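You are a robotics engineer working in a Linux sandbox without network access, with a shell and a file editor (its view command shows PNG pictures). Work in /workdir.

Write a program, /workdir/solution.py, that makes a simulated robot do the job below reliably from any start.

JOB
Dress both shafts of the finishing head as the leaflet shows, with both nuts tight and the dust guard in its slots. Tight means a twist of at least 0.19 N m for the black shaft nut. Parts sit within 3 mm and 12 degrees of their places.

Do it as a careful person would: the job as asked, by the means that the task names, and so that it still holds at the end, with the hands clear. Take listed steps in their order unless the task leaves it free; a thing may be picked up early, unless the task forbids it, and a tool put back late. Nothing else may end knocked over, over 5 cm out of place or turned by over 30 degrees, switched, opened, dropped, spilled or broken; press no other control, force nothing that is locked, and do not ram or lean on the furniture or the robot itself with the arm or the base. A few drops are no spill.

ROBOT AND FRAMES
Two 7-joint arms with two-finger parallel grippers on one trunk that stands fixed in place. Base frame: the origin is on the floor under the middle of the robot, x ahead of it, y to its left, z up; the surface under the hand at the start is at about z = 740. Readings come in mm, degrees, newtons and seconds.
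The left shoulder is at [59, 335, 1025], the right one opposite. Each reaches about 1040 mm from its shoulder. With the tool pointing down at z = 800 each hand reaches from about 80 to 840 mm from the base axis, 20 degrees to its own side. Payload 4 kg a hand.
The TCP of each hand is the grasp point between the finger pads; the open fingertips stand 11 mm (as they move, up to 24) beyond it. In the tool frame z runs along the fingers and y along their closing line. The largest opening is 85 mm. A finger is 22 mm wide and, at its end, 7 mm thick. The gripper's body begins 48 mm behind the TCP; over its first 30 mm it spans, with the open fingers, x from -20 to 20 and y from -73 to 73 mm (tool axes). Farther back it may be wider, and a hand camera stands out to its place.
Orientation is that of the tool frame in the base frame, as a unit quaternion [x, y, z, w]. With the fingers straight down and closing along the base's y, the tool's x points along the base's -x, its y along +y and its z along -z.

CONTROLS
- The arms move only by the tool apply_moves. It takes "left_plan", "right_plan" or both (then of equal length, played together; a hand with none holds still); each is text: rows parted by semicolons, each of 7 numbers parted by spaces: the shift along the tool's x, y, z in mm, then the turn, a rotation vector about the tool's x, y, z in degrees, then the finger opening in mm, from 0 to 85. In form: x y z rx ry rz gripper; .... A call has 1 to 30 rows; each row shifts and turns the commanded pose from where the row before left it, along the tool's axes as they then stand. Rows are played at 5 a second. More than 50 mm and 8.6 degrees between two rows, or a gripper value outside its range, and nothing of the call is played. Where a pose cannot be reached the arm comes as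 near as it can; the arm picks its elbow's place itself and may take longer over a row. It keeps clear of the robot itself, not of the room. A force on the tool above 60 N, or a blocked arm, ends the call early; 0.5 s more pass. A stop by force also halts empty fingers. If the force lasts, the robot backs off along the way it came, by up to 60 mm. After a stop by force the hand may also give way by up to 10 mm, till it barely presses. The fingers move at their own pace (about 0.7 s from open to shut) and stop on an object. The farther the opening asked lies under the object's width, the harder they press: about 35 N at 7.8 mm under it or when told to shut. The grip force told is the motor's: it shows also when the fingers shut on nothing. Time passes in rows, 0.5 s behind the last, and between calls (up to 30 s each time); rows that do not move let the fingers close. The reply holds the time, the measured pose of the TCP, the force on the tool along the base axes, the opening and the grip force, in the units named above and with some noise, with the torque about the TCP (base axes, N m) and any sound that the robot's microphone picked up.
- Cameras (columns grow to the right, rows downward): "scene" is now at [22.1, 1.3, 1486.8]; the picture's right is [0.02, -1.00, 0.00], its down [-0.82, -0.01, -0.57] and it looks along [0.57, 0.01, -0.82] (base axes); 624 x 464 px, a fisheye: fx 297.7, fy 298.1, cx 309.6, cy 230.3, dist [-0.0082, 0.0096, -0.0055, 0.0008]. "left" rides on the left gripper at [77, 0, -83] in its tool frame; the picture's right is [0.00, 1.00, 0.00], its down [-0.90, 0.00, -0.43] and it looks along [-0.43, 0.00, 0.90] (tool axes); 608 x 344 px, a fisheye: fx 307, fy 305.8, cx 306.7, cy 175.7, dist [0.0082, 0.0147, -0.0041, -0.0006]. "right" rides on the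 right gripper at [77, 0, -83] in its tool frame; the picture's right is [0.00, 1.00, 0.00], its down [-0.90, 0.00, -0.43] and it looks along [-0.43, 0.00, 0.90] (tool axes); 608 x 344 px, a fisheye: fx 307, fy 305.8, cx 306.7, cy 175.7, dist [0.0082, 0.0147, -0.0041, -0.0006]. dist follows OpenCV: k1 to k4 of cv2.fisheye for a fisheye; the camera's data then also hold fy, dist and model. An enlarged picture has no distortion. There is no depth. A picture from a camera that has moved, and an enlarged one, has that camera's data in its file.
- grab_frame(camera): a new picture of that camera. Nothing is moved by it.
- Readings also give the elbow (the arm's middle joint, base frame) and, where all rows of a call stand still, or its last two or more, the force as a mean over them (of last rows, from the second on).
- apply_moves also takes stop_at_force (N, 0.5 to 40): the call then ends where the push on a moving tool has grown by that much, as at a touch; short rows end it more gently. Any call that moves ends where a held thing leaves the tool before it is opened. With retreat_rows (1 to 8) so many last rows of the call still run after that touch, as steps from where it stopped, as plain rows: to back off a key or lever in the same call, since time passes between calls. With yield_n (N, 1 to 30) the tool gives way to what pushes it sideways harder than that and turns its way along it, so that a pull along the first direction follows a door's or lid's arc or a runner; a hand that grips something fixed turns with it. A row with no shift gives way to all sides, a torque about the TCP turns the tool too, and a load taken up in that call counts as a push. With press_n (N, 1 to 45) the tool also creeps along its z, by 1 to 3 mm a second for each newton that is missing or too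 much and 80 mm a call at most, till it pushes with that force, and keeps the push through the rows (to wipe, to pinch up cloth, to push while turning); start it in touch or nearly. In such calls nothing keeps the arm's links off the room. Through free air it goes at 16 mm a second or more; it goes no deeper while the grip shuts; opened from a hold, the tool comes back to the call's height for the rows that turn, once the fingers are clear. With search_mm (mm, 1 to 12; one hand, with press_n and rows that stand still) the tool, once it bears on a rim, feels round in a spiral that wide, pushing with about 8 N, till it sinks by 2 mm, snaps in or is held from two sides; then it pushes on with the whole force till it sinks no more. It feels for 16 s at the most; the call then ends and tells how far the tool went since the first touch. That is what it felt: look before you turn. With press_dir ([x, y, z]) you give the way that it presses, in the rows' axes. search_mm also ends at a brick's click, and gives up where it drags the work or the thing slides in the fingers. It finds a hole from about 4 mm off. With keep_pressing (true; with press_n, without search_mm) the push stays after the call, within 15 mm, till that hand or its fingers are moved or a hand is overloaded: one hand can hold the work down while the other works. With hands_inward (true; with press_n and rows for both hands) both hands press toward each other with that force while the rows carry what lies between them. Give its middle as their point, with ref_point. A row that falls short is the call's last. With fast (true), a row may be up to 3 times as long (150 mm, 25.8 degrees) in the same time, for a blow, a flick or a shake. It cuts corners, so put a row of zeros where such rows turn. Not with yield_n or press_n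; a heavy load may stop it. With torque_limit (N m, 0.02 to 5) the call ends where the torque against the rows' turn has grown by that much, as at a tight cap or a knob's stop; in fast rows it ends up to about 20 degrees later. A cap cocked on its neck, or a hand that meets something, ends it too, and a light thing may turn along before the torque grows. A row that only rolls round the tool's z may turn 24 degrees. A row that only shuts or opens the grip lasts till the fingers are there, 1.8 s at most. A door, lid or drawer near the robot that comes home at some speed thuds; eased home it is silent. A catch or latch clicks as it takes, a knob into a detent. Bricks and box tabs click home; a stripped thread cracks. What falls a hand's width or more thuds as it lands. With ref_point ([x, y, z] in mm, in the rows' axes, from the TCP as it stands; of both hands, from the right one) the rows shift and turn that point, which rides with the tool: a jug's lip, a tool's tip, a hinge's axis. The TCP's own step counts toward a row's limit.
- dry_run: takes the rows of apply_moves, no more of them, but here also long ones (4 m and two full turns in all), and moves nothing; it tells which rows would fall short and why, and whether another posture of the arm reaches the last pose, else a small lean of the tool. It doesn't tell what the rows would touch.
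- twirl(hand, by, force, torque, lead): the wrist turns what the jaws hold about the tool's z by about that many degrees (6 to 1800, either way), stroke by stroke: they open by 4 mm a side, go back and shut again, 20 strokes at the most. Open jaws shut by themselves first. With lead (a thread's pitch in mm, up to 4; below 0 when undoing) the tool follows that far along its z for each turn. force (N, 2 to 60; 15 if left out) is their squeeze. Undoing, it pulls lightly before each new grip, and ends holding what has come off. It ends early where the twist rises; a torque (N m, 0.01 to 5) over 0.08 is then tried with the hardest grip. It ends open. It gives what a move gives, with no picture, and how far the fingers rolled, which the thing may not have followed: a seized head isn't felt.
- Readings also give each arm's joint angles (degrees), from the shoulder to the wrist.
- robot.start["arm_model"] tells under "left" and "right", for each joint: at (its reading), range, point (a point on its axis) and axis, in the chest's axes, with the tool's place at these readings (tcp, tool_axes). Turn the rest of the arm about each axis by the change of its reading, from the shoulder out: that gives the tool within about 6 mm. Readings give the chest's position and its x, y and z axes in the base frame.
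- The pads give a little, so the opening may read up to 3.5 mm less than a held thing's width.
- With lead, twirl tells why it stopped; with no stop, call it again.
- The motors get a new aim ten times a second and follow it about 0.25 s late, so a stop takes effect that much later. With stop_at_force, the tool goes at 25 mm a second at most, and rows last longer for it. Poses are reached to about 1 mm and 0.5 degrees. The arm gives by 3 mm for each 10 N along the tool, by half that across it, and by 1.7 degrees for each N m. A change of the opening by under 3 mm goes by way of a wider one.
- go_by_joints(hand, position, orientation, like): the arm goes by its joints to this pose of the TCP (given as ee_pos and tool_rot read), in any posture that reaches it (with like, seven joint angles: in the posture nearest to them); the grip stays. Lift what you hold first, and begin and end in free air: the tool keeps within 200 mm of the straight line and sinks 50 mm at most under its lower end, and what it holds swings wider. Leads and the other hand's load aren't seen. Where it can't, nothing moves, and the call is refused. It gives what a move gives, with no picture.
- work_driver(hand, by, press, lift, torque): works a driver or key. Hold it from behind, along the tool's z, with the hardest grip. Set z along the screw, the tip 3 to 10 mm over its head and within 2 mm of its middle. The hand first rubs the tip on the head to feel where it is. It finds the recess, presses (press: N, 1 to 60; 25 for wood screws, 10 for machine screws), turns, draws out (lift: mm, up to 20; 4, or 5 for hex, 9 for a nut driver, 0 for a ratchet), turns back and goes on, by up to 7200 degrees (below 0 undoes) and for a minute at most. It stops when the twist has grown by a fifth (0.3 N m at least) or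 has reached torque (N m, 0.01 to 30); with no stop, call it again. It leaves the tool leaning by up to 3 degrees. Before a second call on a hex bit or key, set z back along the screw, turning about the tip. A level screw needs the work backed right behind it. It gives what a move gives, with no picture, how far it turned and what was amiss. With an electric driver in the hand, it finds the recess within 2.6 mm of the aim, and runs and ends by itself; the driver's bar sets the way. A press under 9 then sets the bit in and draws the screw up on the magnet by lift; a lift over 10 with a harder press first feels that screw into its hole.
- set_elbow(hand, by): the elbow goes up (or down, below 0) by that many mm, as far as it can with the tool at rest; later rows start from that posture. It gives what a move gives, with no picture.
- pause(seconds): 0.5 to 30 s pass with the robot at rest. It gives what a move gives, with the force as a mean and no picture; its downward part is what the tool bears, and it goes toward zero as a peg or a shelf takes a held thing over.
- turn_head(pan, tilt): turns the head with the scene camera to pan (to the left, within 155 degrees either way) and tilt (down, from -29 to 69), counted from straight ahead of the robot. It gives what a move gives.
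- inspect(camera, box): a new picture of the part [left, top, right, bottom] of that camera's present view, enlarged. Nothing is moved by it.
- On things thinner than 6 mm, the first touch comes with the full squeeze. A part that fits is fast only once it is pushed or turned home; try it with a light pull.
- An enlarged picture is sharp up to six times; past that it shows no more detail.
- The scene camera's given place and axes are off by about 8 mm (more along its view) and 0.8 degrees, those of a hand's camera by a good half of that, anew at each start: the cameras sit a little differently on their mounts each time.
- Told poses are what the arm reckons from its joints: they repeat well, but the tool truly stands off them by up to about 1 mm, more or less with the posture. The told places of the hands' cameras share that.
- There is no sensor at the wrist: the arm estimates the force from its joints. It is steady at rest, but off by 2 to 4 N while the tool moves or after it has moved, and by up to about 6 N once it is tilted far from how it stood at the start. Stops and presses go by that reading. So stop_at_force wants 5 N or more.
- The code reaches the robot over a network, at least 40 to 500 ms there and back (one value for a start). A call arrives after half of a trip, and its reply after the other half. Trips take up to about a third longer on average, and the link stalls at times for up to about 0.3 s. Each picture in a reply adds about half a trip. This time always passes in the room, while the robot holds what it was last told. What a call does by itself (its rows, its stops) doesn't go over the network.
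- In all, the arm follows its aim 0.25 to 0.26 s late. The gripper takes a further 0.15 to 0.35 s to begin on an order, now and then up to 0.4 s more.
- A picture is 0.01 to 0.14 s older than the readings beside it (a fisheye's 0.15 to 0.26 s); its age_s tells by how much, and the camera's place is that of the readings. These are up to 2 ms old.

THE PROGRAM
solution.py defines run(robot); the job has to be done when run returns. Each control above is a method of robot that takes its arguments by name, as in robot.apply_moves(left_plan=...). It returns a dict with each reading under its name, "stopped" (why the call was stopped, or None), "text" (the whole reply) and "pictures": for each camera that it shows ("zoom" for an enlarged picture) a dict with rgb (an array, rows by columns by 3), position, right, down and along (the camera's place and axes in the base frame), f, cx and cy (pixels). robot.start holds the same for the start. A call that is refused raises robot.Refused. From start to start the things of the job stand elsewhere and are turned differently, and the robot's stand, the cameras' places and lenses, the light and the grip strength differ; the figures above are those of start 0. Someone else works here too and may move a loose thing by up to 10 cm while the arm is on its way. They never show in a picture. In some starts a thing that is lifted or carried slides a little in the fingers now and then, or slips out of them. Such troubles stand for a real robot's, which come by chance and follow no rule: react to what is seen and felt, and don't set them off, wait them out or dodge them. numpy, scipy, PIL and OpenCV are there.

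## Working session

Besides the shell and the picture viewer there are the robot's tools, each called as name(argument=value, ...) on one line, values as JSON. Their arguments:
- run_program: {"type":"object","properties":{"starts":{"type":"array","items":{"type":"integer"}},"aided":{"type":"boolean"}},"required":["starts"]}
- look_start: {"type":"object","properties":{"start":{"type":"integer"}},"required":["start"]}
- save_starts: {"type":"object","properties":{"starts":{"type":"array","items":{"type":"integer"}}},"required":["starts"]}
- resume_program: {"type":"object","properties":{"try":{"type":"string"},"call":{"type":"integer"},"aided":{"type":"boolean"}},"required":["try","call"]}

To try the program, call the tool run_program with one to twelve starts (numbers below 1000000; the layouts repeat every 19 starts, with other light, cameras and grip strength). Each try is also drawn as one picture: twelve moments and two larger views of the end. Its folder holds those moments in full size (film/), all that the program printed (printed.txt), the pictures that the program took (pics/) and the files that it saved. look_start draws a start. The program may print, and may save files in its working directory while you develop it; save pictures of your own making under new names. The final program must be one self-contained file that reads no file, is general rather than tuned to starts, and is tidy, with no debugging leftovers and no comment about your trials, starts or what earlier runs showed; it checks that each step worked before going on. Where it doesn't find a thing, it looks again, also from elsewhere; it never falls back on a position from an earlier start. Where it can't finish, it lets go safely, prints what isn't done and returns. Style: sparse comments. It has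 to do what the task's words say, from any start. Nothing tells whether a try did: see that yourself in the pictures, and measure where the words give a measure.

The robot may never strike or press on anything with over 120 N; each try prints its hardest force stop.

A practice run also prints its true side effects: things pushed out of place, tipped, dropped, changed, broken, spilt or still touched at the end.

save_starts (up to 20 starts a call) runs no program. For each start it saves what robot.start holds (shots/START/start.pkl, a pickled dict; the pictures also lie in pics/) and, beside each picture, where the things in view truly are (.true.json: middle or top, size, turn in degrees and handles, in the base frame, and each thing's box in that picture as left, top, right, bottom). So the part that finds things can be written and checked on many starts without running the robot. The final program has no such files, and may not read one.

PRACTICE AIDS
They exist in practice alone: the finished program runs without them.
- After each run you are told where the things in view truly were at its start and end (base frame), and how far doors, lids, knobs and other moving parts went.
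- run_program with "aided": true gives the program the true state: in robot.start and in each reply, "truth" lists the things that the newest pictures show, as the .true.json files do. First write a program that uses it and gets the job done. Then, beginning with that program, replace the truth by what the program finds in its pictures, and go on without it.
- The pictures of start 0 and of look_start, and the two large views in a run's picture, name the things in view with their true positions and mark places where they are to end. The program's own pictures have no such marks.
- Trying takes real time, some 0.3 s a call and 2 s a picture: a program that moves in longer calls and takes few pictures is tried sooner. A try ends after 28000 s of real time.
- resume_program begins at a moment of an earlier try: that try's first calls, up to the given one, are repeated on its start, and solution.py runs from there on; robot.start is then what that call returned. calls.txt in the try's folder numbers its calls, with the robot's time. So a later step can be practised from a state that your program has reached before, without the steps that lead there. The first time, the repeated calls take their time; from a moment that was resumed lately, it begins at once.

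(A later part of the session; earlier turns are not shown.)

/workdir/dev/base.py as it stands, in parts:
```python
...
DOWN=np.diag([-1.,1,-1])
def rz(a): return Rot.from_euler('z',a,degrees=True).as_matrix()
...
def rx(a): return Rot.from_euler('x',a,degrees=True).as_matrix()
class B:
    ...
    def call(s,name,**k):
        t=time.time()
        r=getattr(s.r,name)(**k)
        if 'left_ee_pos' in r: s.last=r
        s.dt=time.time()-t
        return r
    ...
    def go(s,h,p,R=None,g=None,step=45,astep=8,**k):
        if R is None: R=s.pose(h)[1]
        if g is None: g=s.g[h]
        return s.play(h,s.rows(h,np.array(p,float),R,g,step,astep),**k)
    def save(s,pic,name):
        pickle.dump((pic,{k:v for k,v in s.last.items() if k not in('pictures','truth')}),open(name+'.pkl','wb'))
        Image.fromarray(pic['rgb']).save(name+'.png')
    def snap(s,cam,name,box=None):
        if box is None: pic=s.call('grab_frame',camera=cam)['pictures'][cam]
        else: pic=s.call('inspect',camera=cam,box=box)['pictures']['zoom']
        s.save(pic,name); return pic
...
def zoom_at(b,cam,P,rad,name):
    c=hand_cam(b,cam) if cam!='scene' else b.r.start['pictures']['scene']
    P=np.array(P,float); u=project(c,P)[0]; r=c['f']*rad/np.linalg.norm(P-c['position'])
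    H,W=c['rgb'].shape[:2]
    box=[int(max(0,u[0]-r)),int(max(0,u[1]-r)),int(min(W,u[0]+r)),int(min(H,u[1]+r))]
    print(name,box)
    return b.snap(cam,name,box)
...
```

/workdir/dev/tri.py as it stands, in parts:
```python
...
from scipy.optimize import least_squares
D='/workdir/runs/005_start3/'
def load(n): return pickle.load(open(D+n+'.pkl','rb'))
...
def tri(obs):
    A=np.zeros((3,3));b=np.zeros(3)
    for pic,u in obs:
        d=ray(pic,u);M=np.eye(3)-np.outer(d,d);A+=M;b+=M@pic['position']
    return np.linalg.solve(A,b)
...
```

```bash
cd /workdir; cat > dev/gfit.py <<'E'
"""Offline edge fit with free geometry parameters."""
import pickle,numpy as np,cv2
from scipy.spatial.transform import Rotation as Rot
from scipy.optimize import least_squares
from PIL import Image
class View:
    def __init__(s,pic):
        s.pic=pic; s.rgb=pic['rgb']
        R=np.column_stack([pic['right'],pic['down'],pic['along']]); s.R0=Rot.from_matrix(R).as_matrix(); s.p0=np.array(pic['position'],float)
        s.img=cv2.GaussianBlur(np.log(s.rgb.astype(np.float32)+25),(0,0),0.8); s.fix(np.zeros(6))
    def fix(s,f):
        s.p=s.p0+s.R0@f[:3]; s.R=s.R0@Rot.from_rotvec(np.radians(f[3:6])).as_matrix()
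    def project(s,P):
        d=(P-s.p)@s.R; return d[:,:2]/d[:,2:]*s.pic['f']+[s.pic['cx'],s.pic['cy']]
    def find(s,u,n,rng,thr=0.012):
        k=np.arange(-rng-1,rng+1.01,0.5); t=np.c_[-n[:,1],n[:,0]]
        pr=0
        for o in(-1.5,0,1.5):
            q=(u[:,None]+k[None,:,None]*n[:,None]+o*t[:,None]).astype(np.float32)
            pr=pr+cv2.remap(s.img,q[...,0],q[...,1],cv2.INTER_LINEAR,borderMode=cv2.BORDER_REPLICATE)/3
        g=np.linalg.norm(pr[:,2:]-pr[:,:-2],axis=2)/1.732; k=k[1:-1]
        pk=(g[:,1:-1]>g[:,:-2])&(g[:,1:-1]>=g[:,2:])&(g[:,1:-1]>thr)
        sc=np.where(pk,g[:,1:-1]*np.exp(-0.5*(k[1:-1]/(rng*0.6))**2),0)
        i=sc.argmax(1)+1; a=np.arange(len(u))
        den=g[a,i-1]-2*g[a,i]+g[a,i+1]
        off=k[i]+0.25*(g[a,i-1]-g[a,i+1])/np.where(den<0,den,-1)
        H,W=s.rgb.shape[:2]
        ok=(sc.max(1)>0)&(u[:,0]>3)&(u[:,1]>3)&(u[:,0]<W-4)&(u[:,1]<H-4)
        return off,ok
def circle(c,r,n=40):
    a=np.arange(n)*2*np.pi/n+0.01; d=np.c_[np.cos(a),np.sin(a),0*a]
    return np.array(c)+r*d,np.c_[-d[:,1],d[:,0],0*a]
def line(a,b,n=8):
    a,b=np.array(a,float),np.array(b,float); t=(np.arange(n)+0.5)/n*0.84+0.08
    return a+t[:,None]*(b-a),np.tile((b-a)/np.linalg.norm(b-a),(n,1))
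def rect(c,hx,hy,n=6):
    c=np.array(c,float); q=[c+[sx*hx,sy*hy,0] for sx,sy in((1,1),(-1,1),(-1,-1),(1,-1))]
    L=[line(q[i],q[(i+1)%4],n) for i in range(4)]
    return np.vstack([l[0] for l in L]),np.vstack([l[1] for l in L])
def fit(model,par,free,views,ranges,fixkey=lambda i:'c'):
    """model(par,i,view)->points,tangents,visible"""
    def setcam(par):
        for i,v in enumerate(views): v.fix(np.array([par.get(fixkey(i)+str(j),0.) for j in range(6)]))
    for rng in ranges:
        setcam(par); obs=[]
        for i,v in enumerate(views):
            P,T,vis=model(par,i,v); u=v.project(P); t=v.project(P+0.01*T)-u; t/=np.linalg.norm(t,axis=1)[:,None]; n=np.c_[t[:,1],-t[:,0]]
            off,ok=v.find(u,n,rng); ok&=vis; obs.append((ok,(u+off[:,None]*n)[ok],n[ok]))
        def res(x):
            q=dict(par); q.update(zip(free,x)); setcam(q)
            return np.concatenate([((v.project(model(q,i,v)[0][ok])-m)*n).sum(1) for i,(v,(ok,m,n)) in enumerate(zip(views,obs))]+[(x-x0)*0.02])
        x0=np.array([par.get(k,0.) for k in free],float)
        r=least_squares(res,x0,loss='cauchy',f_scale=max(0.5,rng/5),max_nfev=6)
        par.update(zip(free,r.x))
    setcam(par)
    return np.median(np.abs(r.fun))*1.48,len(r.fun)
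def draw(model,par,i,v,scale=2,crop=None):
    im=cv2.resize(v.rgb,None,fx=scale,fy=scale,interpolation=cv2.INTER_CUBIC)
    P,T,vis=model(par,i,v)
    for u in v.project(P[vis]): cv2.circle(im,tuple(np.round(((u+0.5)*scale-0.5)*8).astype(int)),8,(255,0,255),-1,cv2.LINE_AA,3)
    return im
E
cat > dev/headgeo.py <<'E'
from gfit import *
D='/workdir/runs/005_start3/'
names=['h0','h1','h2','h3','h4','h5','h6','g0','g1','g2','g3','gl0','gl2','gl3','gr0','gr1','gr2','gr3']
views=[View(pickle.load(open(D+n+'.pkl','rb'))[0]) for n in names]
par=dict(x=515,y=-30,z=754,a=0,sy=68,cr=21,cz=36,w=6,zl=152,zr=160,tl=174,tr=182,sr=4,ox=59,oy=50,oz=24.5,ohx=7,ohy=13,ihx=3,ihy=8.5,al=0,ar=0)
def model(p,i,v):
    R=Rot.from_euler('z',p['a'],degrees=True).as_matrix(); o=np.array([p['x'],p['y'],p['z']]); c=(v.p-o)@R
    L=[];V=[]
    for s,zz,tt,aa in((1,'zl','tl','al'),(-1,'zr','tr','ar')):
        y=s*p['sy']; Q=Rot.from_euler('z',p[aa],degrees=True).as_matrix()
        e=circle([0,y,p['cz']],p['cr']); L.append(e)
        d=c[:2]-[0,y]; d/=np.linalg.norm(d); q=e[0][:,:2]-[0,y]
        V.append(~((q@d<0)&(abs(q@[d[1],-d[0]])<10)))
        L.append(circle([0,y,p[tt]],p['sr'],16)); V.append(np.ones(16,bool))
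        cc=(c-[0,y,0])@Q
        for sx in(1,-1):
            for sy in(1,-1):
                k=Q@[sx*p['w'],sy*p['w'],0]+[0,y,0]
                L.append(line(k+[0,0,p['cz']],k+[0,0,p[zz]],14)); V.append(np.full(14,sx*cc[0]>10 or sy*cc[1]>10))
        e=rect([0,0,p[zz]],p['w'],p['w'],4); L.append((e[0]@Q.T+[0,y,0],e[1]@Q.T)); V.append(np.repeat([cc[1]>8,cc[0]<-8,cc[1]<-8,cc[0]>8],4))
        L.append(rect([p['ox'],s*p['oy'],p['oz']],p['ohx'],p['ohy'],5)); V.append(np.ones(20,bool))
        L.append(rect([p['ox'],s*p['oy'],p['oz']],p['ihx'],p['ihy'],5)); V.append(np.ones(20,bool))
    return np.vstack([l[0] for l in L])@R.T+o,np.vstack([l[1] for l in L])@R.T,np.concatenate(V)
if __name__=='__main__':
    cam=['c%d'%j for j in range(6)]
    print(fit(model,par,['x','y','a']+cam,views[:11],[10,8,6,4]))
    print({k:round(float(v),2) for k,v in par.items()})
    free=[k for k in par if k!='z']
    print(fit(model,par,free,views[:11],[4,3,2]))
    print({k:round(float(v),2) for k,v in par.items()})
    print(fit(model,par,free,views,[6,4,3,2]))
    print({k:round(float(v),2) for k,v in par.items()})
    pickle.dump(par,open('/tmp/headpar.pkl','wb'))
    a=draw(model,par,2,views[2],2)[150:1100,350:1000]; b=draw(model,par,13,views[13],2)[:950]
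    Image.fromarray(np.hstack([a,b])).save('/tmp/a.png')
E
cd dev; time python3 headgeo.py
```

```text
(np.float64(1.3547435462737336), 2865)
{'x': 515.66, 'y': -29.46, 'z': 754.0, 'a': 0.04, 'sy': 68.0, 'cr': 21.0, 'cz': 36.0, 'w': 6.0, 'zl': 152.0, 'zr': 160.0, 'tl': 174.0, 'tr': 182.0, 'sr': 4.0, 'ox': 59.0, 'oy': 50.0, 'oz': 24.5, 'ohx': 7.0, 'ohy': 13.0, 'ihx': 3.0, 'ihy': 8.5, 'al': 0.0, 'ar': 0.0, 'c0': 2.93, 'c1': -0.23, 'c2': -0.4, 'c3': 0.03, 'c4': -0.21, 'c5': -0.14}
(np.float64(0.28948045023778424), 2904)
{'x': 515.45, 'y': -29.41, 'z': 754.0, 'a': 0.02, 'sy': 70.56, 'cr': 20.74, 'cz': 36.95, 'w': 6.24, 'zl': 161.23, 'zr': 169.38, 'tl': 183.51, 'tr': 191.58, 'sr': 4.15, 'ox': 61.12, 'oy': 51.87, 'oz': 24.55, 'ohx': 6.89, 'ohy': 12.53, 'ihx': 2.47, 'ihy': 8.44, 'al': -0.27, 'ar': 0.34, 'c0': 3.17, 'c1': 4.51, 'c2': -14.9, 'c3': 0.26, 'c4': -0.25, 'c5': -0.16}
(np.float64(0.30161305033136054), 3302)
{'x': 515.6, 'y': -29.43, 'z': 754.0, 'a': 0.08, 'sy': 68.43, 'cr': 20.1, 'cz': 38.14, 'w': 6.05, 'zl': 158.81, 'zr': 166.66, 'tl': 180.24, 'tr': 188.1, 'sr': 4.02, 'ox': 59.29, 'oy': 50.28, 'oz': 26.11, 'ohx': 6.67, 'ohy': 12.14, 'ihx': 2.41, 'ihy': 8.21, 'al': 0.03, 'ar': 0.03, 'c0': 3.03, 'c1': 3.17, 'c2': -5.76, 'c3': 0.28, 'c4': -0.23, 'c5': -0.19}
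real	0m22.304s
user	0m25.593s
sys	0m0.296s
```

View /tmp/a.png

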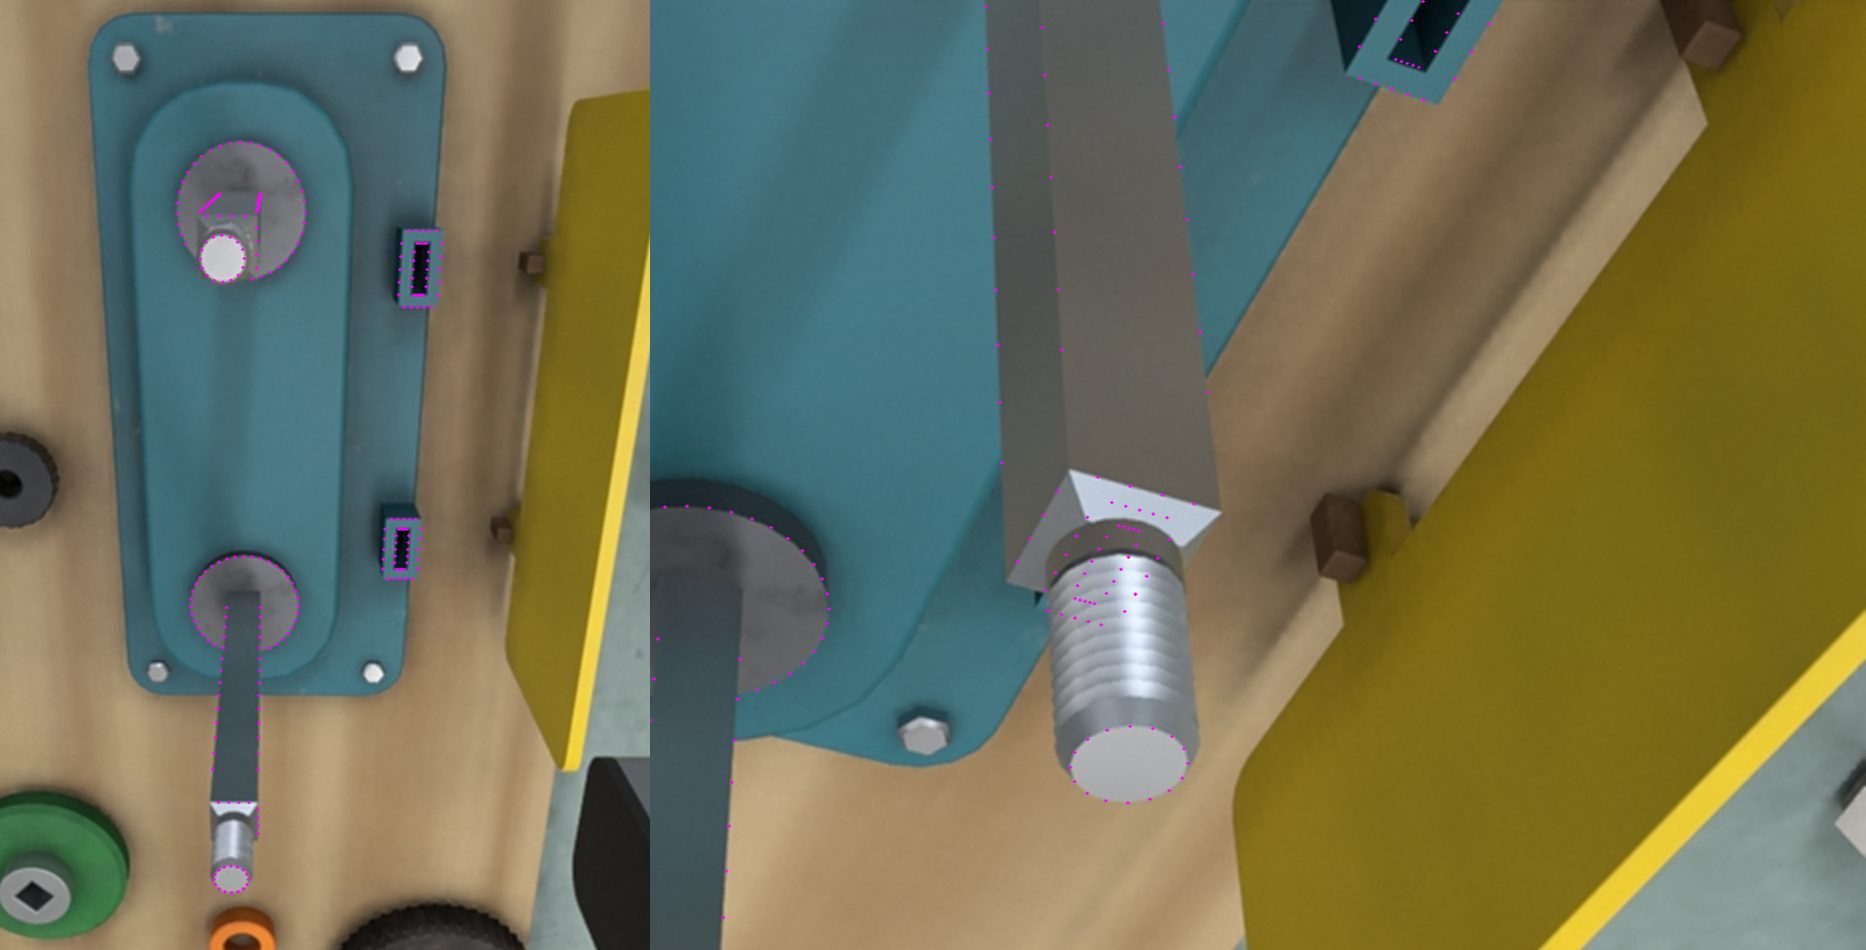

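```bash
cd /workdir/dev; cat > partgeo.py <<'E'
from gfit import *
import headgeo
hp=pickle.load(open('/tmp/headpar.pkl','rb'))
hp.update(sy=68,cr=20,w=6,oy=50,ox=59,al=0,ar=0)
print(fit(headgeo.model,hp,['x','y','a','cz','zl','zr','tl','tr','oz','sr','ihx','ihy','ohx','ohy']+['c%d'%j for j in range(6)],headgeo.views,[3,2]))
print({k:round(float(v),2) for k,v in hp.items()})
pickle.dump(hp,open('/tmp/headpar2.pkl','wb'))
D='/workdir/runs/005_start3/'
# name: centre, yaw, circles (r,z,kind) z from bottom; kind t = full, n = near half only, f= far only
S={
'blackwheel':([606,-326,754],1,[(16,32,'t'),(16,18.5,'n'),(29.5,18.5,'t')],32,'r'),
'greenwheel':([419,-249,754],136,[(16,28,'t'),(16,14,'n'),(37.5,14,'t'),(40,11.5,'n'),(40,2.5,'n')],28,'r'),
'whitemop':([349,-381,754],-10,[(16,30,'t'),(16,16,'n'),(24,16,'t'),(32,16,'t'),(40,16,'t')],30,'r'),
'orangespacer':([417,151,754],0,[(15,12,'t'),(16,11,'n'),(16,1,'n'),(10,12,'t'),(9.2,11,'f'),(9.2,1,'h')],0,'r'),
'reddrum':([527,301,754],55,[(16,32,'t'),(27.5,32,'t'),(29,30.5,'n'),(29,1.5,'n')],32,'l'),
'brassburnisher':([509,206,754],-97,[(16,18,'t'),(26,18,'t'),(27,17,'n'),(27,1,'n')],18,'l'),
'steelflange':([340.5,34,749],0,[(23,9,'t'),(24,8,'n'),(24,1,'n'),(10,9,'t'),(9.2,8,'f'),(9.2,1,'h')],0,'l'),
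'blacknut':([332,209,740],0,[(17,16,'t'),(6,16,'t'),(5,15,'f'),(17.6,1,'n')],0,'l'),
}
ims=[]
for name,(c,yaw,cs,sq,h) in S.items():
    views=[View(pickle.load(open(D+f'p_{name}{j}.pkl','rb'))[0]) for j in range(3)]
    par=dict(x=c[0],y=c[1],z=c[2],tx=0,ty=0,a=yaw,w=6.5)
    if name=='steelflange': par['ty']=-21
    if name=='whitemop': par['tx']=14;par['ty']=-10
    for i,(r,z,k) in enumerate(cs): par['r%d'%i]=r;par['z%d'%i]=z
    if h=='r': par.update({k:hp[k] for k in hp if k[0]=='c' and k[1].isdigit()})
    def model(p,i,v):
        R=Rot.from_rotvec(np.radians([p['tx'],p['ty'],0])).as_matrix()@Rot.from_euler('z',p['a'],degrees=True).as_matrix(); o=np.array([p['x'],p['y'],p['z']]); c=(v.p-o)@R
        L=[];V=[]
        for j,(r,z,k) in enumerate(cs):
            e=circle([0,0,p['z%d'%j]],p['r%d'%j],60); L.append(e); d=e[0][:,:2]/p['r%d'%j]
            f=d@c[:2]-r
            if k=='h':
                q=e[0]+(c-e[0])*((cs[0][1]-z)/(c[2]-z)); V.append((f<-10)&(np.hypot(q[:,0],q[:,1])<r-0.5))
            else: V.append(np.ones(60,bool) if k=='t' else f>15 if k=='n' else f<-15)
        if sq: L.append(rect([0,0,p['z0']],p['w'],p['w'],10)); V.append(np.ones(40,bool))
        return np.vstack([l[0] for l in L])@R.T+o,np.vstack([l[1] for l in L])@R.T,np.concatenate(V)
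    pose=['x','y','z','tx','ty']+(['a'] if sq else [])
    for i in range(3):
        for j in range(6): par[f'k{i}_{j}']=par.get('c%d'%j,0.)
    fk=lambda i:f'k{i}_'
    off=[f'k{i}_{j}' for i in range(3) for j in range(2)]
    fit(model,par,off,views,[30,20,12],fk)
    fit(model,par,off+pose[2:],views,[10,6,4],fk)
    geo=[k+str(i) for i in range(len(cs)) for k in'rz'][2:]+['r0']+(['w'] if sq else [])
    e=fit(model,par,off+pose[3:]+geo+([] if h=='r' else ['z']),views,[5,3,3,2],fk)
    print(name,e,{k:round(float(v),2) for k,v in par.items() if k[0] not in'kc'})
    ims.append(draw(model,par,1,views[1],1))
Image.fromarray(np.vstack([np.hstack(ims[:4]),np.hstack(ims[4:])])).resize((1920,960),Image.LANCZOS).save('/tmp/a.png')
E
time python3 partgeo.py
```

```text
(np.float64(0.302759223477663), 3284)
{'x': 515.62, 'y': -29.44, 'z': 754.0, 'a': 0.07, 'sy': 68.0, 'cr': 20.0, 'cz': 38.35, 'w': 6.0, 'zl': 158.28, 'zr': 166.06, 'tl': 179.59, 'tr': 187.38, 'sr': 3.99, 'ox': 59.0, 'oy': 50.0, 'oz': 26.3, 'ohx': 6.62, 'ohy': 12.08, 'ihx': 2.39, 'ihy': 8.16, 'al': 0.0, 'ar': 0.0, 'c0': 3.0, 'c1': 2.95, 'c2': -3.98, 'c3': 0.29, 'c4': -0.23, 'c5': -0.19}
blackwheel (np.float64(0.21208750489783904), 547) {'x': 606.0, 'y': -326.0, 'z': 752.37, 'tx': -0.07, 'ty': -0.01, 'a': 0.46, 'w': 6.55, 'r0': 15.99, 'z0': 32.0, 'r1': 16.95, 'z1': 21.6, 'r2': 29.95, 'z2': 21.0}
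greenwheel (np.float64(0.5681534773111458), 618) {'x': 419.0, 'y': -249.0, 'z': 751.05, 'tx': 0.04, 'ty': 0.19, 'a': 135.79, 'w': 6.58, 'r0': 16.11, 'z0': 28.0, 'r1': 15.41, 'z1': 13.9, 'r2': 37.12, 'z2': 16.28, 'r3': 40.19, 'z3': 13.17, 'r4': 39.49, 'z4': 2.36}
whitemop (np.float64(1.1173225118200314), 382) {'x': 349.0, 'y': -381.0, 'z': 757.0, 'tx': 12.21, 'ty': -8.81, 'a': 10.46, 'w': 5.93, 'r0': 15.89, 'z0': 30.0, 'r1': 15.46, 'z1': 14.61, 'r2': 23.8, 'z2': 15.88, 'r3': 31.56, 'z3': 16.89, 'r4': 39.73, 'z4': 16.15}
orangespacer (np.float64(0.11330082458533627), 627) {'x': 417.0, 'y': 151.0, 'z': 752.71, 'tx': 0.06, 'ty': 0.19, 'a': 0.0, 'w': 6.5, 'r0': 15.19, 'z0': 12.0, 'r1': 16.0, 'z1': 11.14, 'r2': 15.93, 'z2': 0.71, 'r3': 9.72, 'z3': 12.07, 'r4': 8.91, 'z4': 11.18, 'r5': 8.96, 'z5': 0.8}
reddrum (np.float64(0.311109544540729), 441) {'x': 527.0, 'y': 301.0, 'z': 757.42, 'tx': -0.03, 'ty': -0.09, 'a': 55.32, 'w': 6.85, 'r0': 16.68, 'z0': 32.0, 'r1': 29.21, 'z1': 32.17, 'r2': 30.27, 'z2': 31.07, 'r3': 30.39, 'z3': 1.07}
brassburnisher (np.float64(0.327147652388369), 593) {'x': 509.0, 'y': 206.0, 'z': 755.79, 'tx': 0.1, 'ty': -0.07, 'a': -96.99, 'w': 6.93, 'r0': 16.73, 'z0': 18.0, 'r1': 27.31, 'z1': 18.21, 'r2': 28.36, 'z2': 17.09, 'r3': 28.01, 'z3': -0.99}
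steelflange (np.float64(0.10287082598855232), 441) {'x': 340.5, 'y': 34.0, 'z': 753.32, 'tx': -0.09, 'ty': -21.09, 'a': 0.0, 'w': 6.5, 'r0': 23.0, 'z0': 9.0, 'r1': 24.32, 'z1': 6.0, 'r2': 24.42, 'z2': -0.92, 'r3': 10.22, 'z3': 6.16, 'r4': 9.37, 'z4': 5.26, 'r5': 9.35, 'z5': -2.44}
blacknut (np.float64(0.5186035129405168), 472) {'x': 332.0, 'y': 209.0, 'z': 744.58, 'tx': 0.11, 'ty': 0.98, 'a': 0.0, 'w': 6.5, 'r0': 17.88, 'z0': 16.0, 'r1': 6.31, 'z1': 15.97, 'r2': 5.46, 'z2': 15.07, 'r3': 18.07, 'z3': 0.64}
real	0m15.259s
user	0m17.446s
sys	0m0.218s
```

View /tmp/a.png

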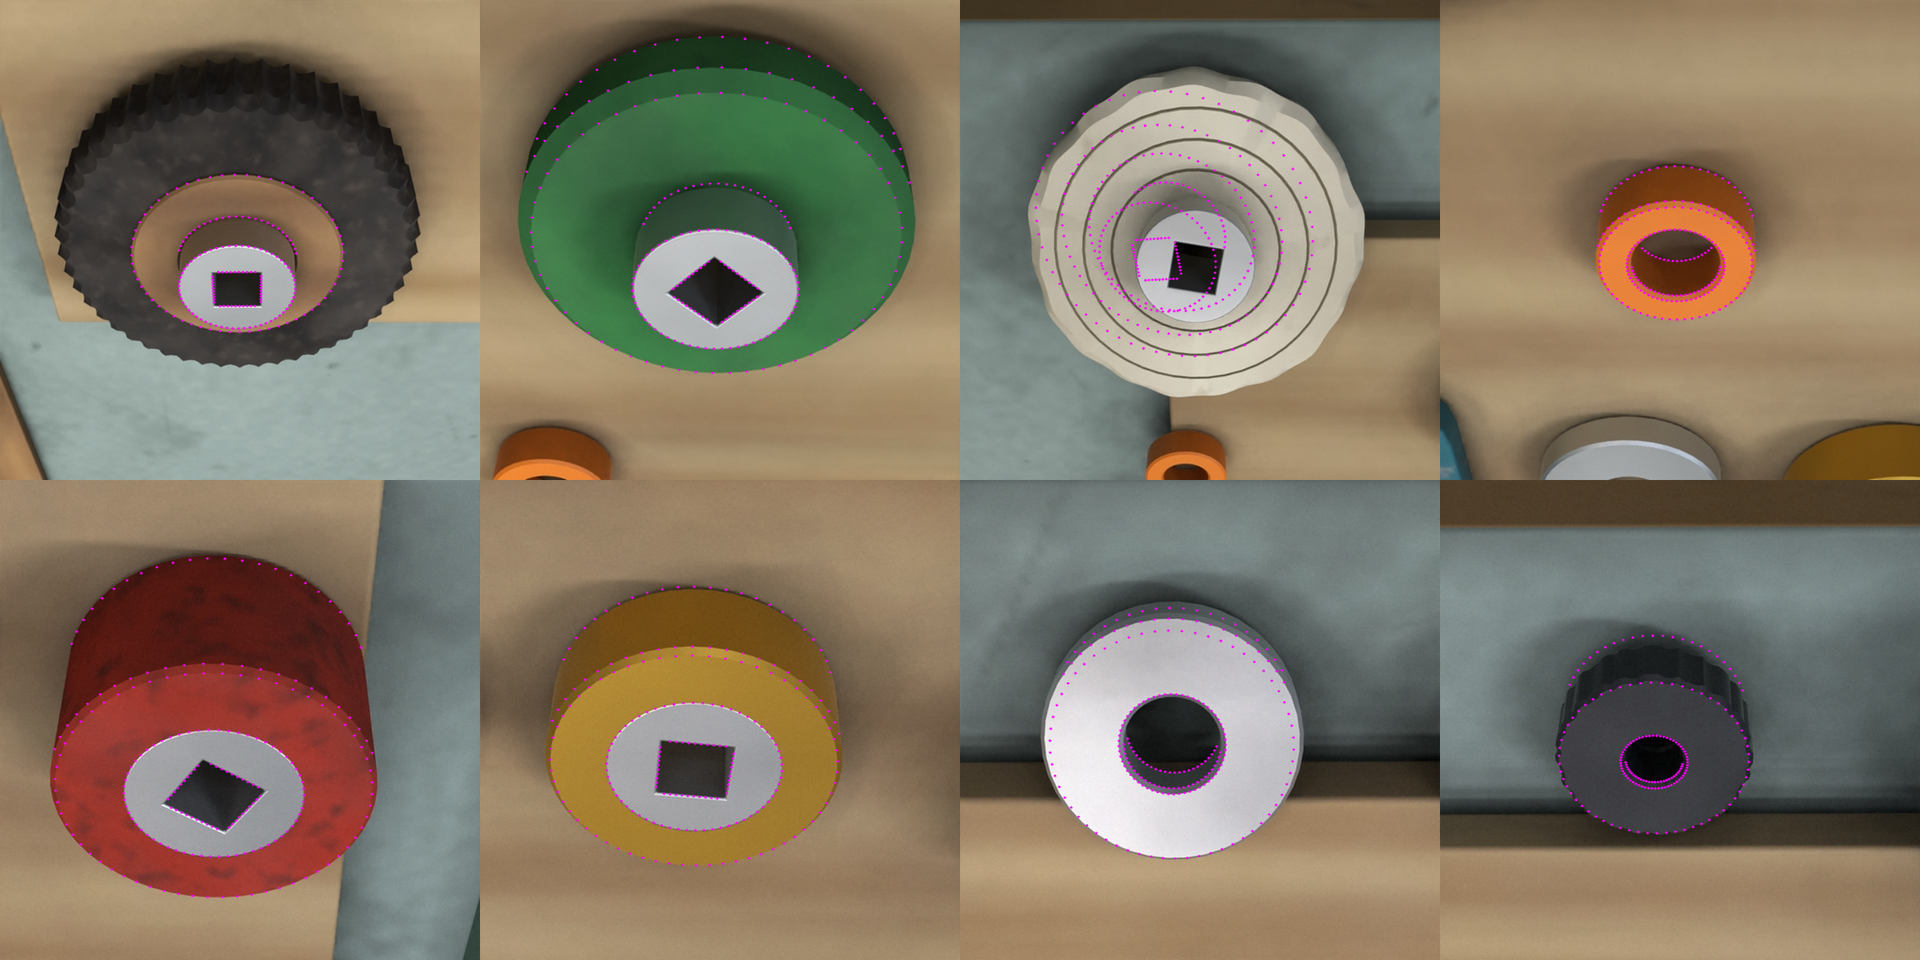

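```bash
cd /workdir; cat dev/base.py > solution.py; cat >> solution.py <<'E'
def run(robot):
    b=B(robot)
    b.go('right',[450,-150,1000],DOWN)
    R=np.column_stack([[0,0,1.],[-1,0,0],[0,-1,0]])
    R=rx(-20)@R
    q=Rot.from_matrix(R).as_quat()
    r=b.call('go_by_joints',hand='left',position=[450,230,1030],orientation=list(q)); print(r['text'])
    for i,(az,g) in enumerate([(0,85),(-90,85),(-90,40),(-180,40),(-270,0)]):
        r=b.go('right',[450,-150,1000],rz(az/2+b.__dict__.get('az',0)/2)@DOWN,g=g); b.az=az
        r=b.go('right',[450,-150,1000],rz(az)@DOWN,g=g); b.call('pause',seconds=1)
        zoom_at(b,'left',[450,-150,1110],170,f's{i}')
        b.snap('right',f'f{i}')
    print(robot.dry_run(right_plan='0 0 0 0 0 -30 85')['text'])
    print(robot.dry_run(right_plan='0 0 -500 0 0 0 85')['text'])
E
```

```text
(no output)
```

run_program(starts=[4])

```text
start 4: the program crashed; ended at 2 s after 2 calls; force stops 0; side effects: none; picture: runs/006_start4/film.png
truly, at the start (base frame, mm): steel flange middle [509.0, -138.0, 758.0], turned 76.0 degrees; red scouring drum middle [749.0, 197.0, 770.0], turned 3.0 degrees; orange spacer middle [549.0, -64.0, 760.0], turned -172.0 degrees; blue scouring drum middle [538.0, 344.0, 766.0], turned -135.0 degrees; orange spacer middle [660.0, -262.0, 760.0], turned 141.0 degrees; brass edge burnisher middle [657.0, 323.0, 763.0], turned -6.0 degrees; steel flange middle [540.0, 191.0, 758.0], turned 47.0 degrees; steel flange middle [674.0, 145.0, 758.0], turned 163.0 degrees; black bristle wheel middle [765.0, -321.0, 770.0], turned 154.0 degrees; orange spacer middle [831.0, -214.0, 746.0], turned -90.0 degrees; white cloth mop middle [540.0, -414.0, 764.0], turned 40.0 degrees; orange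 spacer middle [829.0, -123.0, 746.0], turned -42.0 degrees; green felt wheel middle [543.0, -265.0, 768.0], turned 116.0 degrees; steel flange middle [524.0, 84.0, 758.0], turned 120.0 degrees; yellow dust guard middle [772.0, -30.0, 806.0], turned -90.0 degrees; black shaft nut middle [495.0, -63.0, 755.0], turned -168.0 degrees
truly, at the end (base frame, mm): steel flange middle [509.0, -138.0, 758.0], turned 76.0 degrees; red scouring drum middle [749.0, 197.0, 770.0], turned 3.0 degrees; orange spacer middle [549.0, -64.0, 760.0], turned -172.0 degrees; blue scouring drum middle [538.0, 344.0, 766.0], turned -135.0 degrees; orange spacer middle [660.0, -262.0, 760.0], turned 141.0 degrees; brass edge burnisher middle [657.0, 323.0, 763.0], turned -6.0 degrees; steel flange middle [540.0, 191.0, 758.0], turned 47.0 degrees; steel flange middle [674.0, 145.0, 758.0], turned 163.0 degrees; black bristle wheel middle [765.0, -321.0, 770.0], turned 154.0 degrees; orange spacer middle [831.0, -214.0, 746.0], turned -90.0 degrees; white cloth mop middle [540.0, -414.0, 764.0], turned 40.0 degrees; orange spacer middle [829.0, -123.0, 746.0], turned -42.0 degrees; green felt wheel middle [543.0, -265.0, 768.0], turned 116.0 degrees; steel flange middle [524.0, 84.0, 758.0], turned 120.0 degrees; yellow dust guard middle [772.0, -30.0, 806.0], turned -90.0 degrees; black shaft nut middle [495.0, -63.0, 755.0], turned -168.0 degrees
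Traceback (most recent call last):
  File "solution.py", line 78, in run
    r=b.call('go_by_joints',hand='left',position=[450,230,1030],orientation=list(q)); print(r['text'])
  File "solution.py", line 13, in call
    r=getattr(s.r,name)(**k)
Refused: it found no way there; nothing moved
```

```bash
cd /workdir/dev; cat > kin.py <<'E'
import numpy as np,pickle
from scipy.spatial.transform import Rotation as Rot
def turn(a,t):
    K=np.array([[0,-a[2],a[1]],[a[2],0,-a[0]],[-a[1],a[0],0]]); return np.eye(3)+np.sin(t)*K+(1-np.cos(t))*K@K
class Kin:
    def __init__(s,start,h):
        m=start['arm_model'][h]; s.at=np.array(m['at']); s.rng=np.array(m['range']); s.pt=np.array(m['point'])+start['chest position']
        s.ax=np.array(m['axis']); s.ax/=np.linalg.norm(s.ax,axis=1)[:,None]; s.tcp=np.array(m['tcp'])+start['chest position']; s.R=Rot.from_matrix(np.array(m['tool_axes']).T).as_matrix()
    def fk(s,q):
        R=np.eye(3);t=np.zeros(3);P=[];A=[]
        for i in range(7):
            P.append(R@s.pt[i]+t);A.append(R@s.ax[i])
            M=turn(s.ax[i],np.radians(q[i]-s.at[i])); t=t+R@(s.pt[i]-M@s.pt[i]); R=R@M
        return R@s.tcp+t,R@s.R,np.array(P),np.array(A)
    def ik(s,q,p,R,n=30):
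        q=np.array(q,float)
        for _ in range(n):
            p0,R0,P,A=s.fk(q); e=np.r_[(p-p0)/1000,Rot.from_matrix(R@R0.T).as_rotvec()]
            if np.abs(e).max()<1e-5: break
            J=np.vstack([np.cross(A,p0-P).T/1000,A.T])
            d=np.degrees(J.T@np.linalg.solve(J@J.T+1e-4*np.eye(6),e)); d*=min(1,10/np.abs(d).max())
            q=np.clip(q+d,s.rng[:,0],s.rng[:,1])
        return q,np.abs(e).max()
if __name__=='__main__':
    np.set_printoptions(precision=1,suppress=True)
    st=pickle.load(open('../shots/3/start.pkl','rb'))
    for h in('left','right'):
        k=Kin(st,h); p,R,P,A=k.fk(np.zeros(7)); print(h,p,R.round(2),P,A.round(2))
    prev=None
    for n in['h0','h1','h2','h3','h4','h5','h6','g0','g1','g2','g3']+[f'p_{a}{j}' for a in('blackwheel','greenwheel','whitemop','orangespacer') for j in range(3)]:
        pic,r=pickle.load(open(f'../runs/005_start3/{n}.pkl','rb'))
        q=np.array(r['right_joint angles']); p,R,P,A=k.fk(q)
        s=''
        if prev is not None:
            qq,p0,R0=prev; rv=Rot.from_matrix(R0.T@R).as_rotvec()
            for t in np.linspace(0,1,30): qq,e=k.ik(qq,p0+(p-p0)*t,R0@Rot.from_rotvec(rv*t).as_matrix())
            s=qq
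        print(n,p-r['right_ee_pos'],q,s); prev=q,p,R
E
python3 kin.py
```

```text
left [  60.1  328.6 2069.4] [[-1. -0.  0.]
 [ 0. -1. -0.]
 [ 0. -0.  1.]] [[  60.1  330.   896.4]
 [  60.1  335.4 1024.8]
 [  60.1  341.7 1235.2]
 [  60.1  335.3 1445.5]
 [  60.   328.9 1653.9]
 [  60.   328.8 1759.9]
 [  60.   328.6 1927.4]] [[ 0.  0. -1.]
 [ 0.  1.  0.]
 [-0. -0.  1.]
 [-0.  1.  0.]
 [-0. -0.  1.]
 [ 0.  1.  0.]
 [ 0. -0.  1.]]
right [  60.1 -328.7 2069.4] [[-1. -0.  0.]
 [ 0. -1. -0.]
 [ 0. -0.  1.]] [[  60.1 -330.   896.4]
 [  60.1 -335.4 1024.8]
 [  60.1 -341.7 1235.2]
 [  60.1 -335.3 1445.6]
 [  60.1 -328.9 1654. ]
 [  60.2 -328.8 1759.9]
 [  60.1 -328.7 1927.3]] [[ 0.  0.  1.]
 [-0.  1.  0.]
 [-0. -0. -1.]
 [ 0.  1.  0.]
 [-0.  0. -1.]
 [ 0.  1.  0.]
 [-0.  0. -1.]]
h0 [-0.2  0.7 -0.2] [ 13.6  38.7 -42.1  63.1  24.8  86.4 129.7] 
h1 [-0.1  0.3  0.2] [ 19.   37.5 -31.5  61.2  18.5  86.   88.8] [ 18.9  37.5 -31.6  61.2  18.6  86.   88.7]
h2 [0.  0.1 0.2] [ 23.8  36.7 -21.1  59.8  12.5  85.4  48.1] [ 23.7  36.7 -21.2  59.8  12.6  85.4  48.1]
h3 [0.2 0.4 0.2] [ 28.1  36.3 -10.8  59.    6.6  85.2   7.4] [ 28.1  36.3 -10.9  59.    6.7  85.2   7.4]
h4 [ 0.3 -0.4  0.1] [ 31.9  35.7  -1.   59.3   0.5  85.1 -32.8] [ 31.9  35.7  -1.   59.3   0.5  85.1 -32.8]
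h5 [ 0.5 -0.9  0.3] [ 36.3  34.2   8.9  61.8  -5.1  84.2 -73.3] [ 36.3  34.2   8.9  61.8  -5.1  84.2 -73.3]
h6 [-0.5  0.5 -0.1] [  41.9   33.6   18.9   64.1  -10.4   83.7 -114.9] [  41.9   33.6   19.    64.1  -10.4   83.7 -114.9]
g0 [ 0.2  0.1 -0.2] [ 34.   31.3 -28.8  80.2  35.7  74.7  80. ] [  79.    84.4  138.    81.5  -80.7  117.  -175. ]
g1 [-0.3  0.7  0.1] [ 35.3  18.2 -29.9 114.7  58.6  48.3  76.7] [ 35.2  18.2 -30.  114.7  58.6  48.3  76.7]
g2 [-0.  -0.2 -0.1] [-13.9  27.6 -69.1 102.8  41.2  52.8 139.9] [ -2.6  19.2 -48.2 103.1  25.3  46.2 153.6]
g3 [-0.3  0.4 -0.5] [ 43.4  52.1 -27.2  43.8  40.  104.2  50.1] [ 43.1  52.3 -28.3  43.8  40.8 104.5  49.8]
p_blackwheel0 [-0.3  0.5  0.1] [-18.8  63.2 -57.7  53.3  45.7  92.9 155.5] [-17.   60.7 -49.7  53.4  39.1  90.3 158.5]
p_blackwheel1 [-0.4  0.2  0.1] [-38.5  39.2 -57.9 114.1  71.9  36.1 116.2] [-38.1  38.7 -57.1 114.1  71.3  35.4 116.6]
p_blackwheel2 [ 0.2  0.5 -0. ] [ -6.7  42.9 -40.8  93.5  59.1  65.4  61.5] [ -6.8  42.9 -40.9  93.5  59.2  65.5  61.5]
p_greenwheel0 [0.1 0.2 0.2] [-28.3  50.5 -68.6  98.   42.2  74.4 128.6] [-28.3  50.6 -68.7  98.   42.3  74.5 128.5]
p_greenwheel1 [-0.2 -0.1  0.1] [-24.5  16.9 -56.7 142.6  81.1  26.2  77.1] [-29.3  20.  -64.1 142.5  82.4  30.6  75.5]
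p_greenwheel2 [-0.1 -0.1  0.3] [  6.6  30.9 -45.1 118.5  52.9  62.2  35.5] [  6.1  31.2 -45.9 118.5  53.2  62.6  35.1]
p_whitemop0 [ 0.2 -0.   0. ] [-54.8  54.6 -83.9 111.8  50.2  79.2 131.8] [-52.7  45.  -72.5 111.9  42.4  70.1 141.3]
p_whitemop1 [-0.2  0.2 -0.3] [-84.3  30.2 -91.9 145.1  66.4  34.3 120.5] [ -79.7   44.2 -101.4  145.    72.3   51.9  109. ]
p_whitemop2 [-0.3  0.2 -0.3] [-83.   23.4 -87.2 145.   61.8  28.3 121.7] [-82.5  27.7 -90.6 145.   65.8  33.3 116.2]
p_orangespacer0 [-0.1 -0.4 -0.2] [ 30.7  66.4 -57.3  46.   41.3  89.5 112.3] [ 30.7  66.4 -57.4  46.   41.4  89.5 112.3]
p_orangespacer1 [-0.   0.1 -0.3] [ 43.6  48.6 -44.7  87.3  64.8  66.1  69.4] [ 43.9  48.4 -44.1  87.3  64.4  65.7  69.6]
p_orangespacer2 [-0.4  0.4 -0.1] [ 57.7  66.  -32.2  38.   46.2  99.3  43. ] [ 57.4  66.2 -33.7  38.   47.4  99.7  42.6]
```

```bash
cd /workdir; (cat dev/base.py; sed -n '1,/^if __name__/p' dev/kin.py | head -n -1) > solution.py; cat >> solution.py <<'E'
def run(robot):
    b=B(robot); k=Kin(robot.start,'right')
    b.go('left',[400,450,1100],DOWN)
    b.call('turn_head',pan=0,tilt=25)
    s=np.array([np.cos(.436),0,-np.sin(.436)]); z=np.array([0,1.,0])
    p=np.array([22,0,1487])+s*450+z*100
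    R=np.column_stack([np.cross(s,z),s,z])
    q=np.array(b.last['right_joint angles']); p0,R0=b.pose('right'); rv=Rot.from_matrix(R0.T@R).as_rotvec()
    for t in np.linspace(0,1,30): q,e=k.ik(q,p0+(p-p0)*t,R0@Rot.from_rotvec(rv*t).as_matrix())
    print(q,e,b.last['right_joint angles'],b.last['time_s'])
    r=b.call('go_by_joints',hand='right',position=list(p),orientation=list(Rot.from_matrix(R).as_quat()),like=list(q)); print(r['text'],b.dt)
    sg=1 if r['right_joint angles'][6]<0 else -1
    for i,(a,g) in enumerate([(0,85),(90,85),(90,48),(90,0),(180,32)]):
        r=b.go('right',p,R@rz(-sg*a),g=g); b.call('pause',seconds=1); print(r['right_joint angles'],r['right_width'])
        b.snap('scene',f's{i}',[185,105,435,355])
    print(robot.dry_run(right_plan='0 0 0 0 0 -30 85')['text'])
    print(robot.dry_run(right_plan='0 0 500 0 0 0 85')['text'])
E
```

```text
(no output)
```

run_program(starts=[4], aided=true)

```text
start 4: the program ran to its end; ended at 32 s after 20 calls; force stops 0; side effects: none; picture: runs/007_start4/film.png
truly, at the start (base frame, mm): steel flange middle [509.0, -138.0, 758.0], turned 76.0 degrees; red scouring drum middle [749.0, 197.0, 770.0], turned 3.0 degrees; orange spacer middle [549.0, -64.0, 760.0], turned -172.0 degrees; blue scouring drum middle [538.0, 344.0, 766.0], turned -135.0 degrees; orange spacer middle [660.0, -262.0, 760.0], turned 141.0 degrees; brass edge burnisher middle [657.0, 323.0, 763.0], turned -6.0 degrees; steel flange middle [540.0, 191.0, 758.0], turned 47.0 degrees; steel flange middle [674.0, 145.0, 758.0], turned 163.0 degrees; black bristle wheel middle [765.0, -321.0, 770.0], turned 154.0 degrees; orange spacer middle [831.0, -214.0, 746.0], turned -90.0 degrees; white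 cloth mop middle [540.0, -414.0, 764.0], turned 40.0 degrees; orange spacer middle [829.0, -123.0, 746.0], turned -42.0 degrees; green felt wheel middle [543.0, -265.0, 768.0], turned 116.0 degrees; steel flange middle [524.0, 84.0, 758.0], turned 120.0 degrees; yellow dust guard middle [772.0, -30.0, 806.0], turned -90.0 degrees; black shaft nut middle [495.0, -63.0, 755.0], turned -168.0 degrees
truly, at the end (base frame, mm): steel flange middle [509.0, -138.0, 758.0], turned 76.0 degrees; red scouring drum middle [749.0, 197.0, 770.0], turned 3.0 degrees; orange spacer middle [549.0, -64.0, 760.0], turned -172.0 degrees; blue scouring drum middle [538.0, 344.0, 766.0], turned -135.0 degrees; orange spacer middle [660.0, -262.0, 760.0], turned 141.0 degrees; brass edge burnisher middle [657.0, 323.0, 763.0], turned -6.0 degrees; steel flange middle [540.0, 191.0, 758.0], turned 47.0 degrees; steel flange middle [674.0, 145.0, 758.0], turned 163.0 degrees; black bristle wheel middle [765.0, -321.0, 770.0], turned 154.0 degrees; orange spacer middle [831.0, -214.0, 746.0], turned -90.0 degrees; white cloth mop middle [540.0, -414.0, 764.0], turned 40.0 degrees; green felt wheel middle [543.0, -265.0, 768.0], turned 116.0 degrees; steel flange middle [524.0, 84.0, 758.0], turned 120.0 degrees; yellow dust guard middle [772.0, -30.0, 806.0], turned -90.0 degrees; black shaft nut middle [495.0, -63.0, 755.0], turned -168.0 degrees; black shaft nut middle [766.0, -187.0, 762.0], turned -180.0 degrees
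[-31.91649858  39.17620596 -83.53329035  99.54762136 -68.58927697
  32.68849792  86.60138497] 1.0883908771575079e-07 [-26.3, 32.1, -68.0, 78.9, 29.5, 88.1, 140.8] 4.6
time_s: 10.3
left_ee_pos: [400.0, 449.2, 1100.4]
left_tool_rot: [0.001, 1.0, 0.0, 0.0]
left_ft_force: [0.8, 0.5, 0.3]
left_ft_torque: [-0.05, -0.05, 0.17]
left_width: 85.1
left_grip_force: 0.1
left_joint angles: [-75.7, 22.2, -80.5, 87.9, 21.9, 88.4, 175.4]
left_elbow: [88.1, 481.0, 1417.0]
right_ee_pos: [429.7, 100.0, 1296.9]
right_tool_rot: [-0.596, -0.379, -0.382, 0.596]
right_ft_force: [2.5, -3.0, 0.2]
right_ft_torque: [-0.03, 0.23, 0.27]
right_width: 85.1
right_grip_force: 0.0
right_joint angles: [-32.0, 39.6, -84.1, 99.7, -68.6, 32.1, 86.9]
right_elbow: [276.8, -479.1, 1353.0]
chest position: [0.1, -0.0, 1024.9]
chest axes: [[1.0, 0.0, 0.0], [0.0, 1.0, 0.0], [0.0, 0.0, 1.0]]
head pan, tilt: [0.1, 25.1] 4.6857240200042725
[-32.0, 39.6, -84.0, 99.7, -68.6, 32.1, 86.9] 85.1
[-29.4, 31.2, -72.0, 99.3, -77.9, 43.1, 0.2] 85.1
[-29.6, 31.1, -72.1, 99.4, -78.0, 43.1, 0.5] 48.4
[-29.4, 31.7, -72.3, 99.6, -78.7, 42.8, 1.5] 0.0
[-27.4, 27.5, -65.7, 99.8, -82.3, 47.7, -88.2] 31.9
every row is in reach
right hand would fall short: row 1 (row 1: the arm would meet the other arm; short by 211.0 mm and 0.0 degrees; no clear posture reaches the last pose from here)
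```

```bash
cd /workdir/dev; cat > handgeo.py <<'E'
from base import *
out=[]
for n,ax in(('s0',0),('s1',1),('s2',1),('s3',1)):
    pic,r=pickle.load(open(f'../runs/007_start4/{n}.pkl','rb'))
    p=np.array(r['right_ee_pos']);R=Rot.from_quat(r['right_tool_rot']).as_matrix()
    S=2.2; z=np.arange(-340,50,1/S); a=np.arange(-110,120,1/S)
    Z,A=np.meshgrid(z,a); L=np.zeros(Z.shape+(3,)); L[...,2]=Z; L[...,ax]=A
    u=project(pic,L.reshape(-1,3)@R.T+p).reshape(Z.shape+(2,)).astype(np.float32)
    im=cv2.remap(pic['rgb'],u[...,0],u[...,1],cv2.INTER_CUBIC); im=(255*(im/255.)**0.6).astype(np.uint8); o=im.copy()
    for v in range(-340,50,20):
        cv2.line(o,(int((v+340)*S),0),(int((v+340)*S),1000),(255,0,0) if v else (0,0,255),1); cv2.putText(im,str(v),(int((v+340)*S)-10,10),0,0.35,(255,255,0));cv2.putText(o,str(v),(int((v+340)*S)-10,10),0,0.35,(255,255,0))
    for v in range(-100,120,20):
        cv2.line(o,(0,int((v+110)*S)),(1000,int((v+110)*S)),(255,0,0) if v else (0,0,255),1); cv2.putText(im,str(v),(0,int((v+110)*S)),0,0.35,(255,255,0));cv2.putText(o,str(v),(0,int((v+110)*S)),0,0.35,(255,255,0))
    out.append(cv2.addWeighted(im,.65,o,.35,0))
Image.fromarray(np.vstack([np.hstack(out[:2]),np.hstack(out[2:])])).save('/tmp/a.png')
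E
python3 handgeo.py
```

```text
(no output)
```

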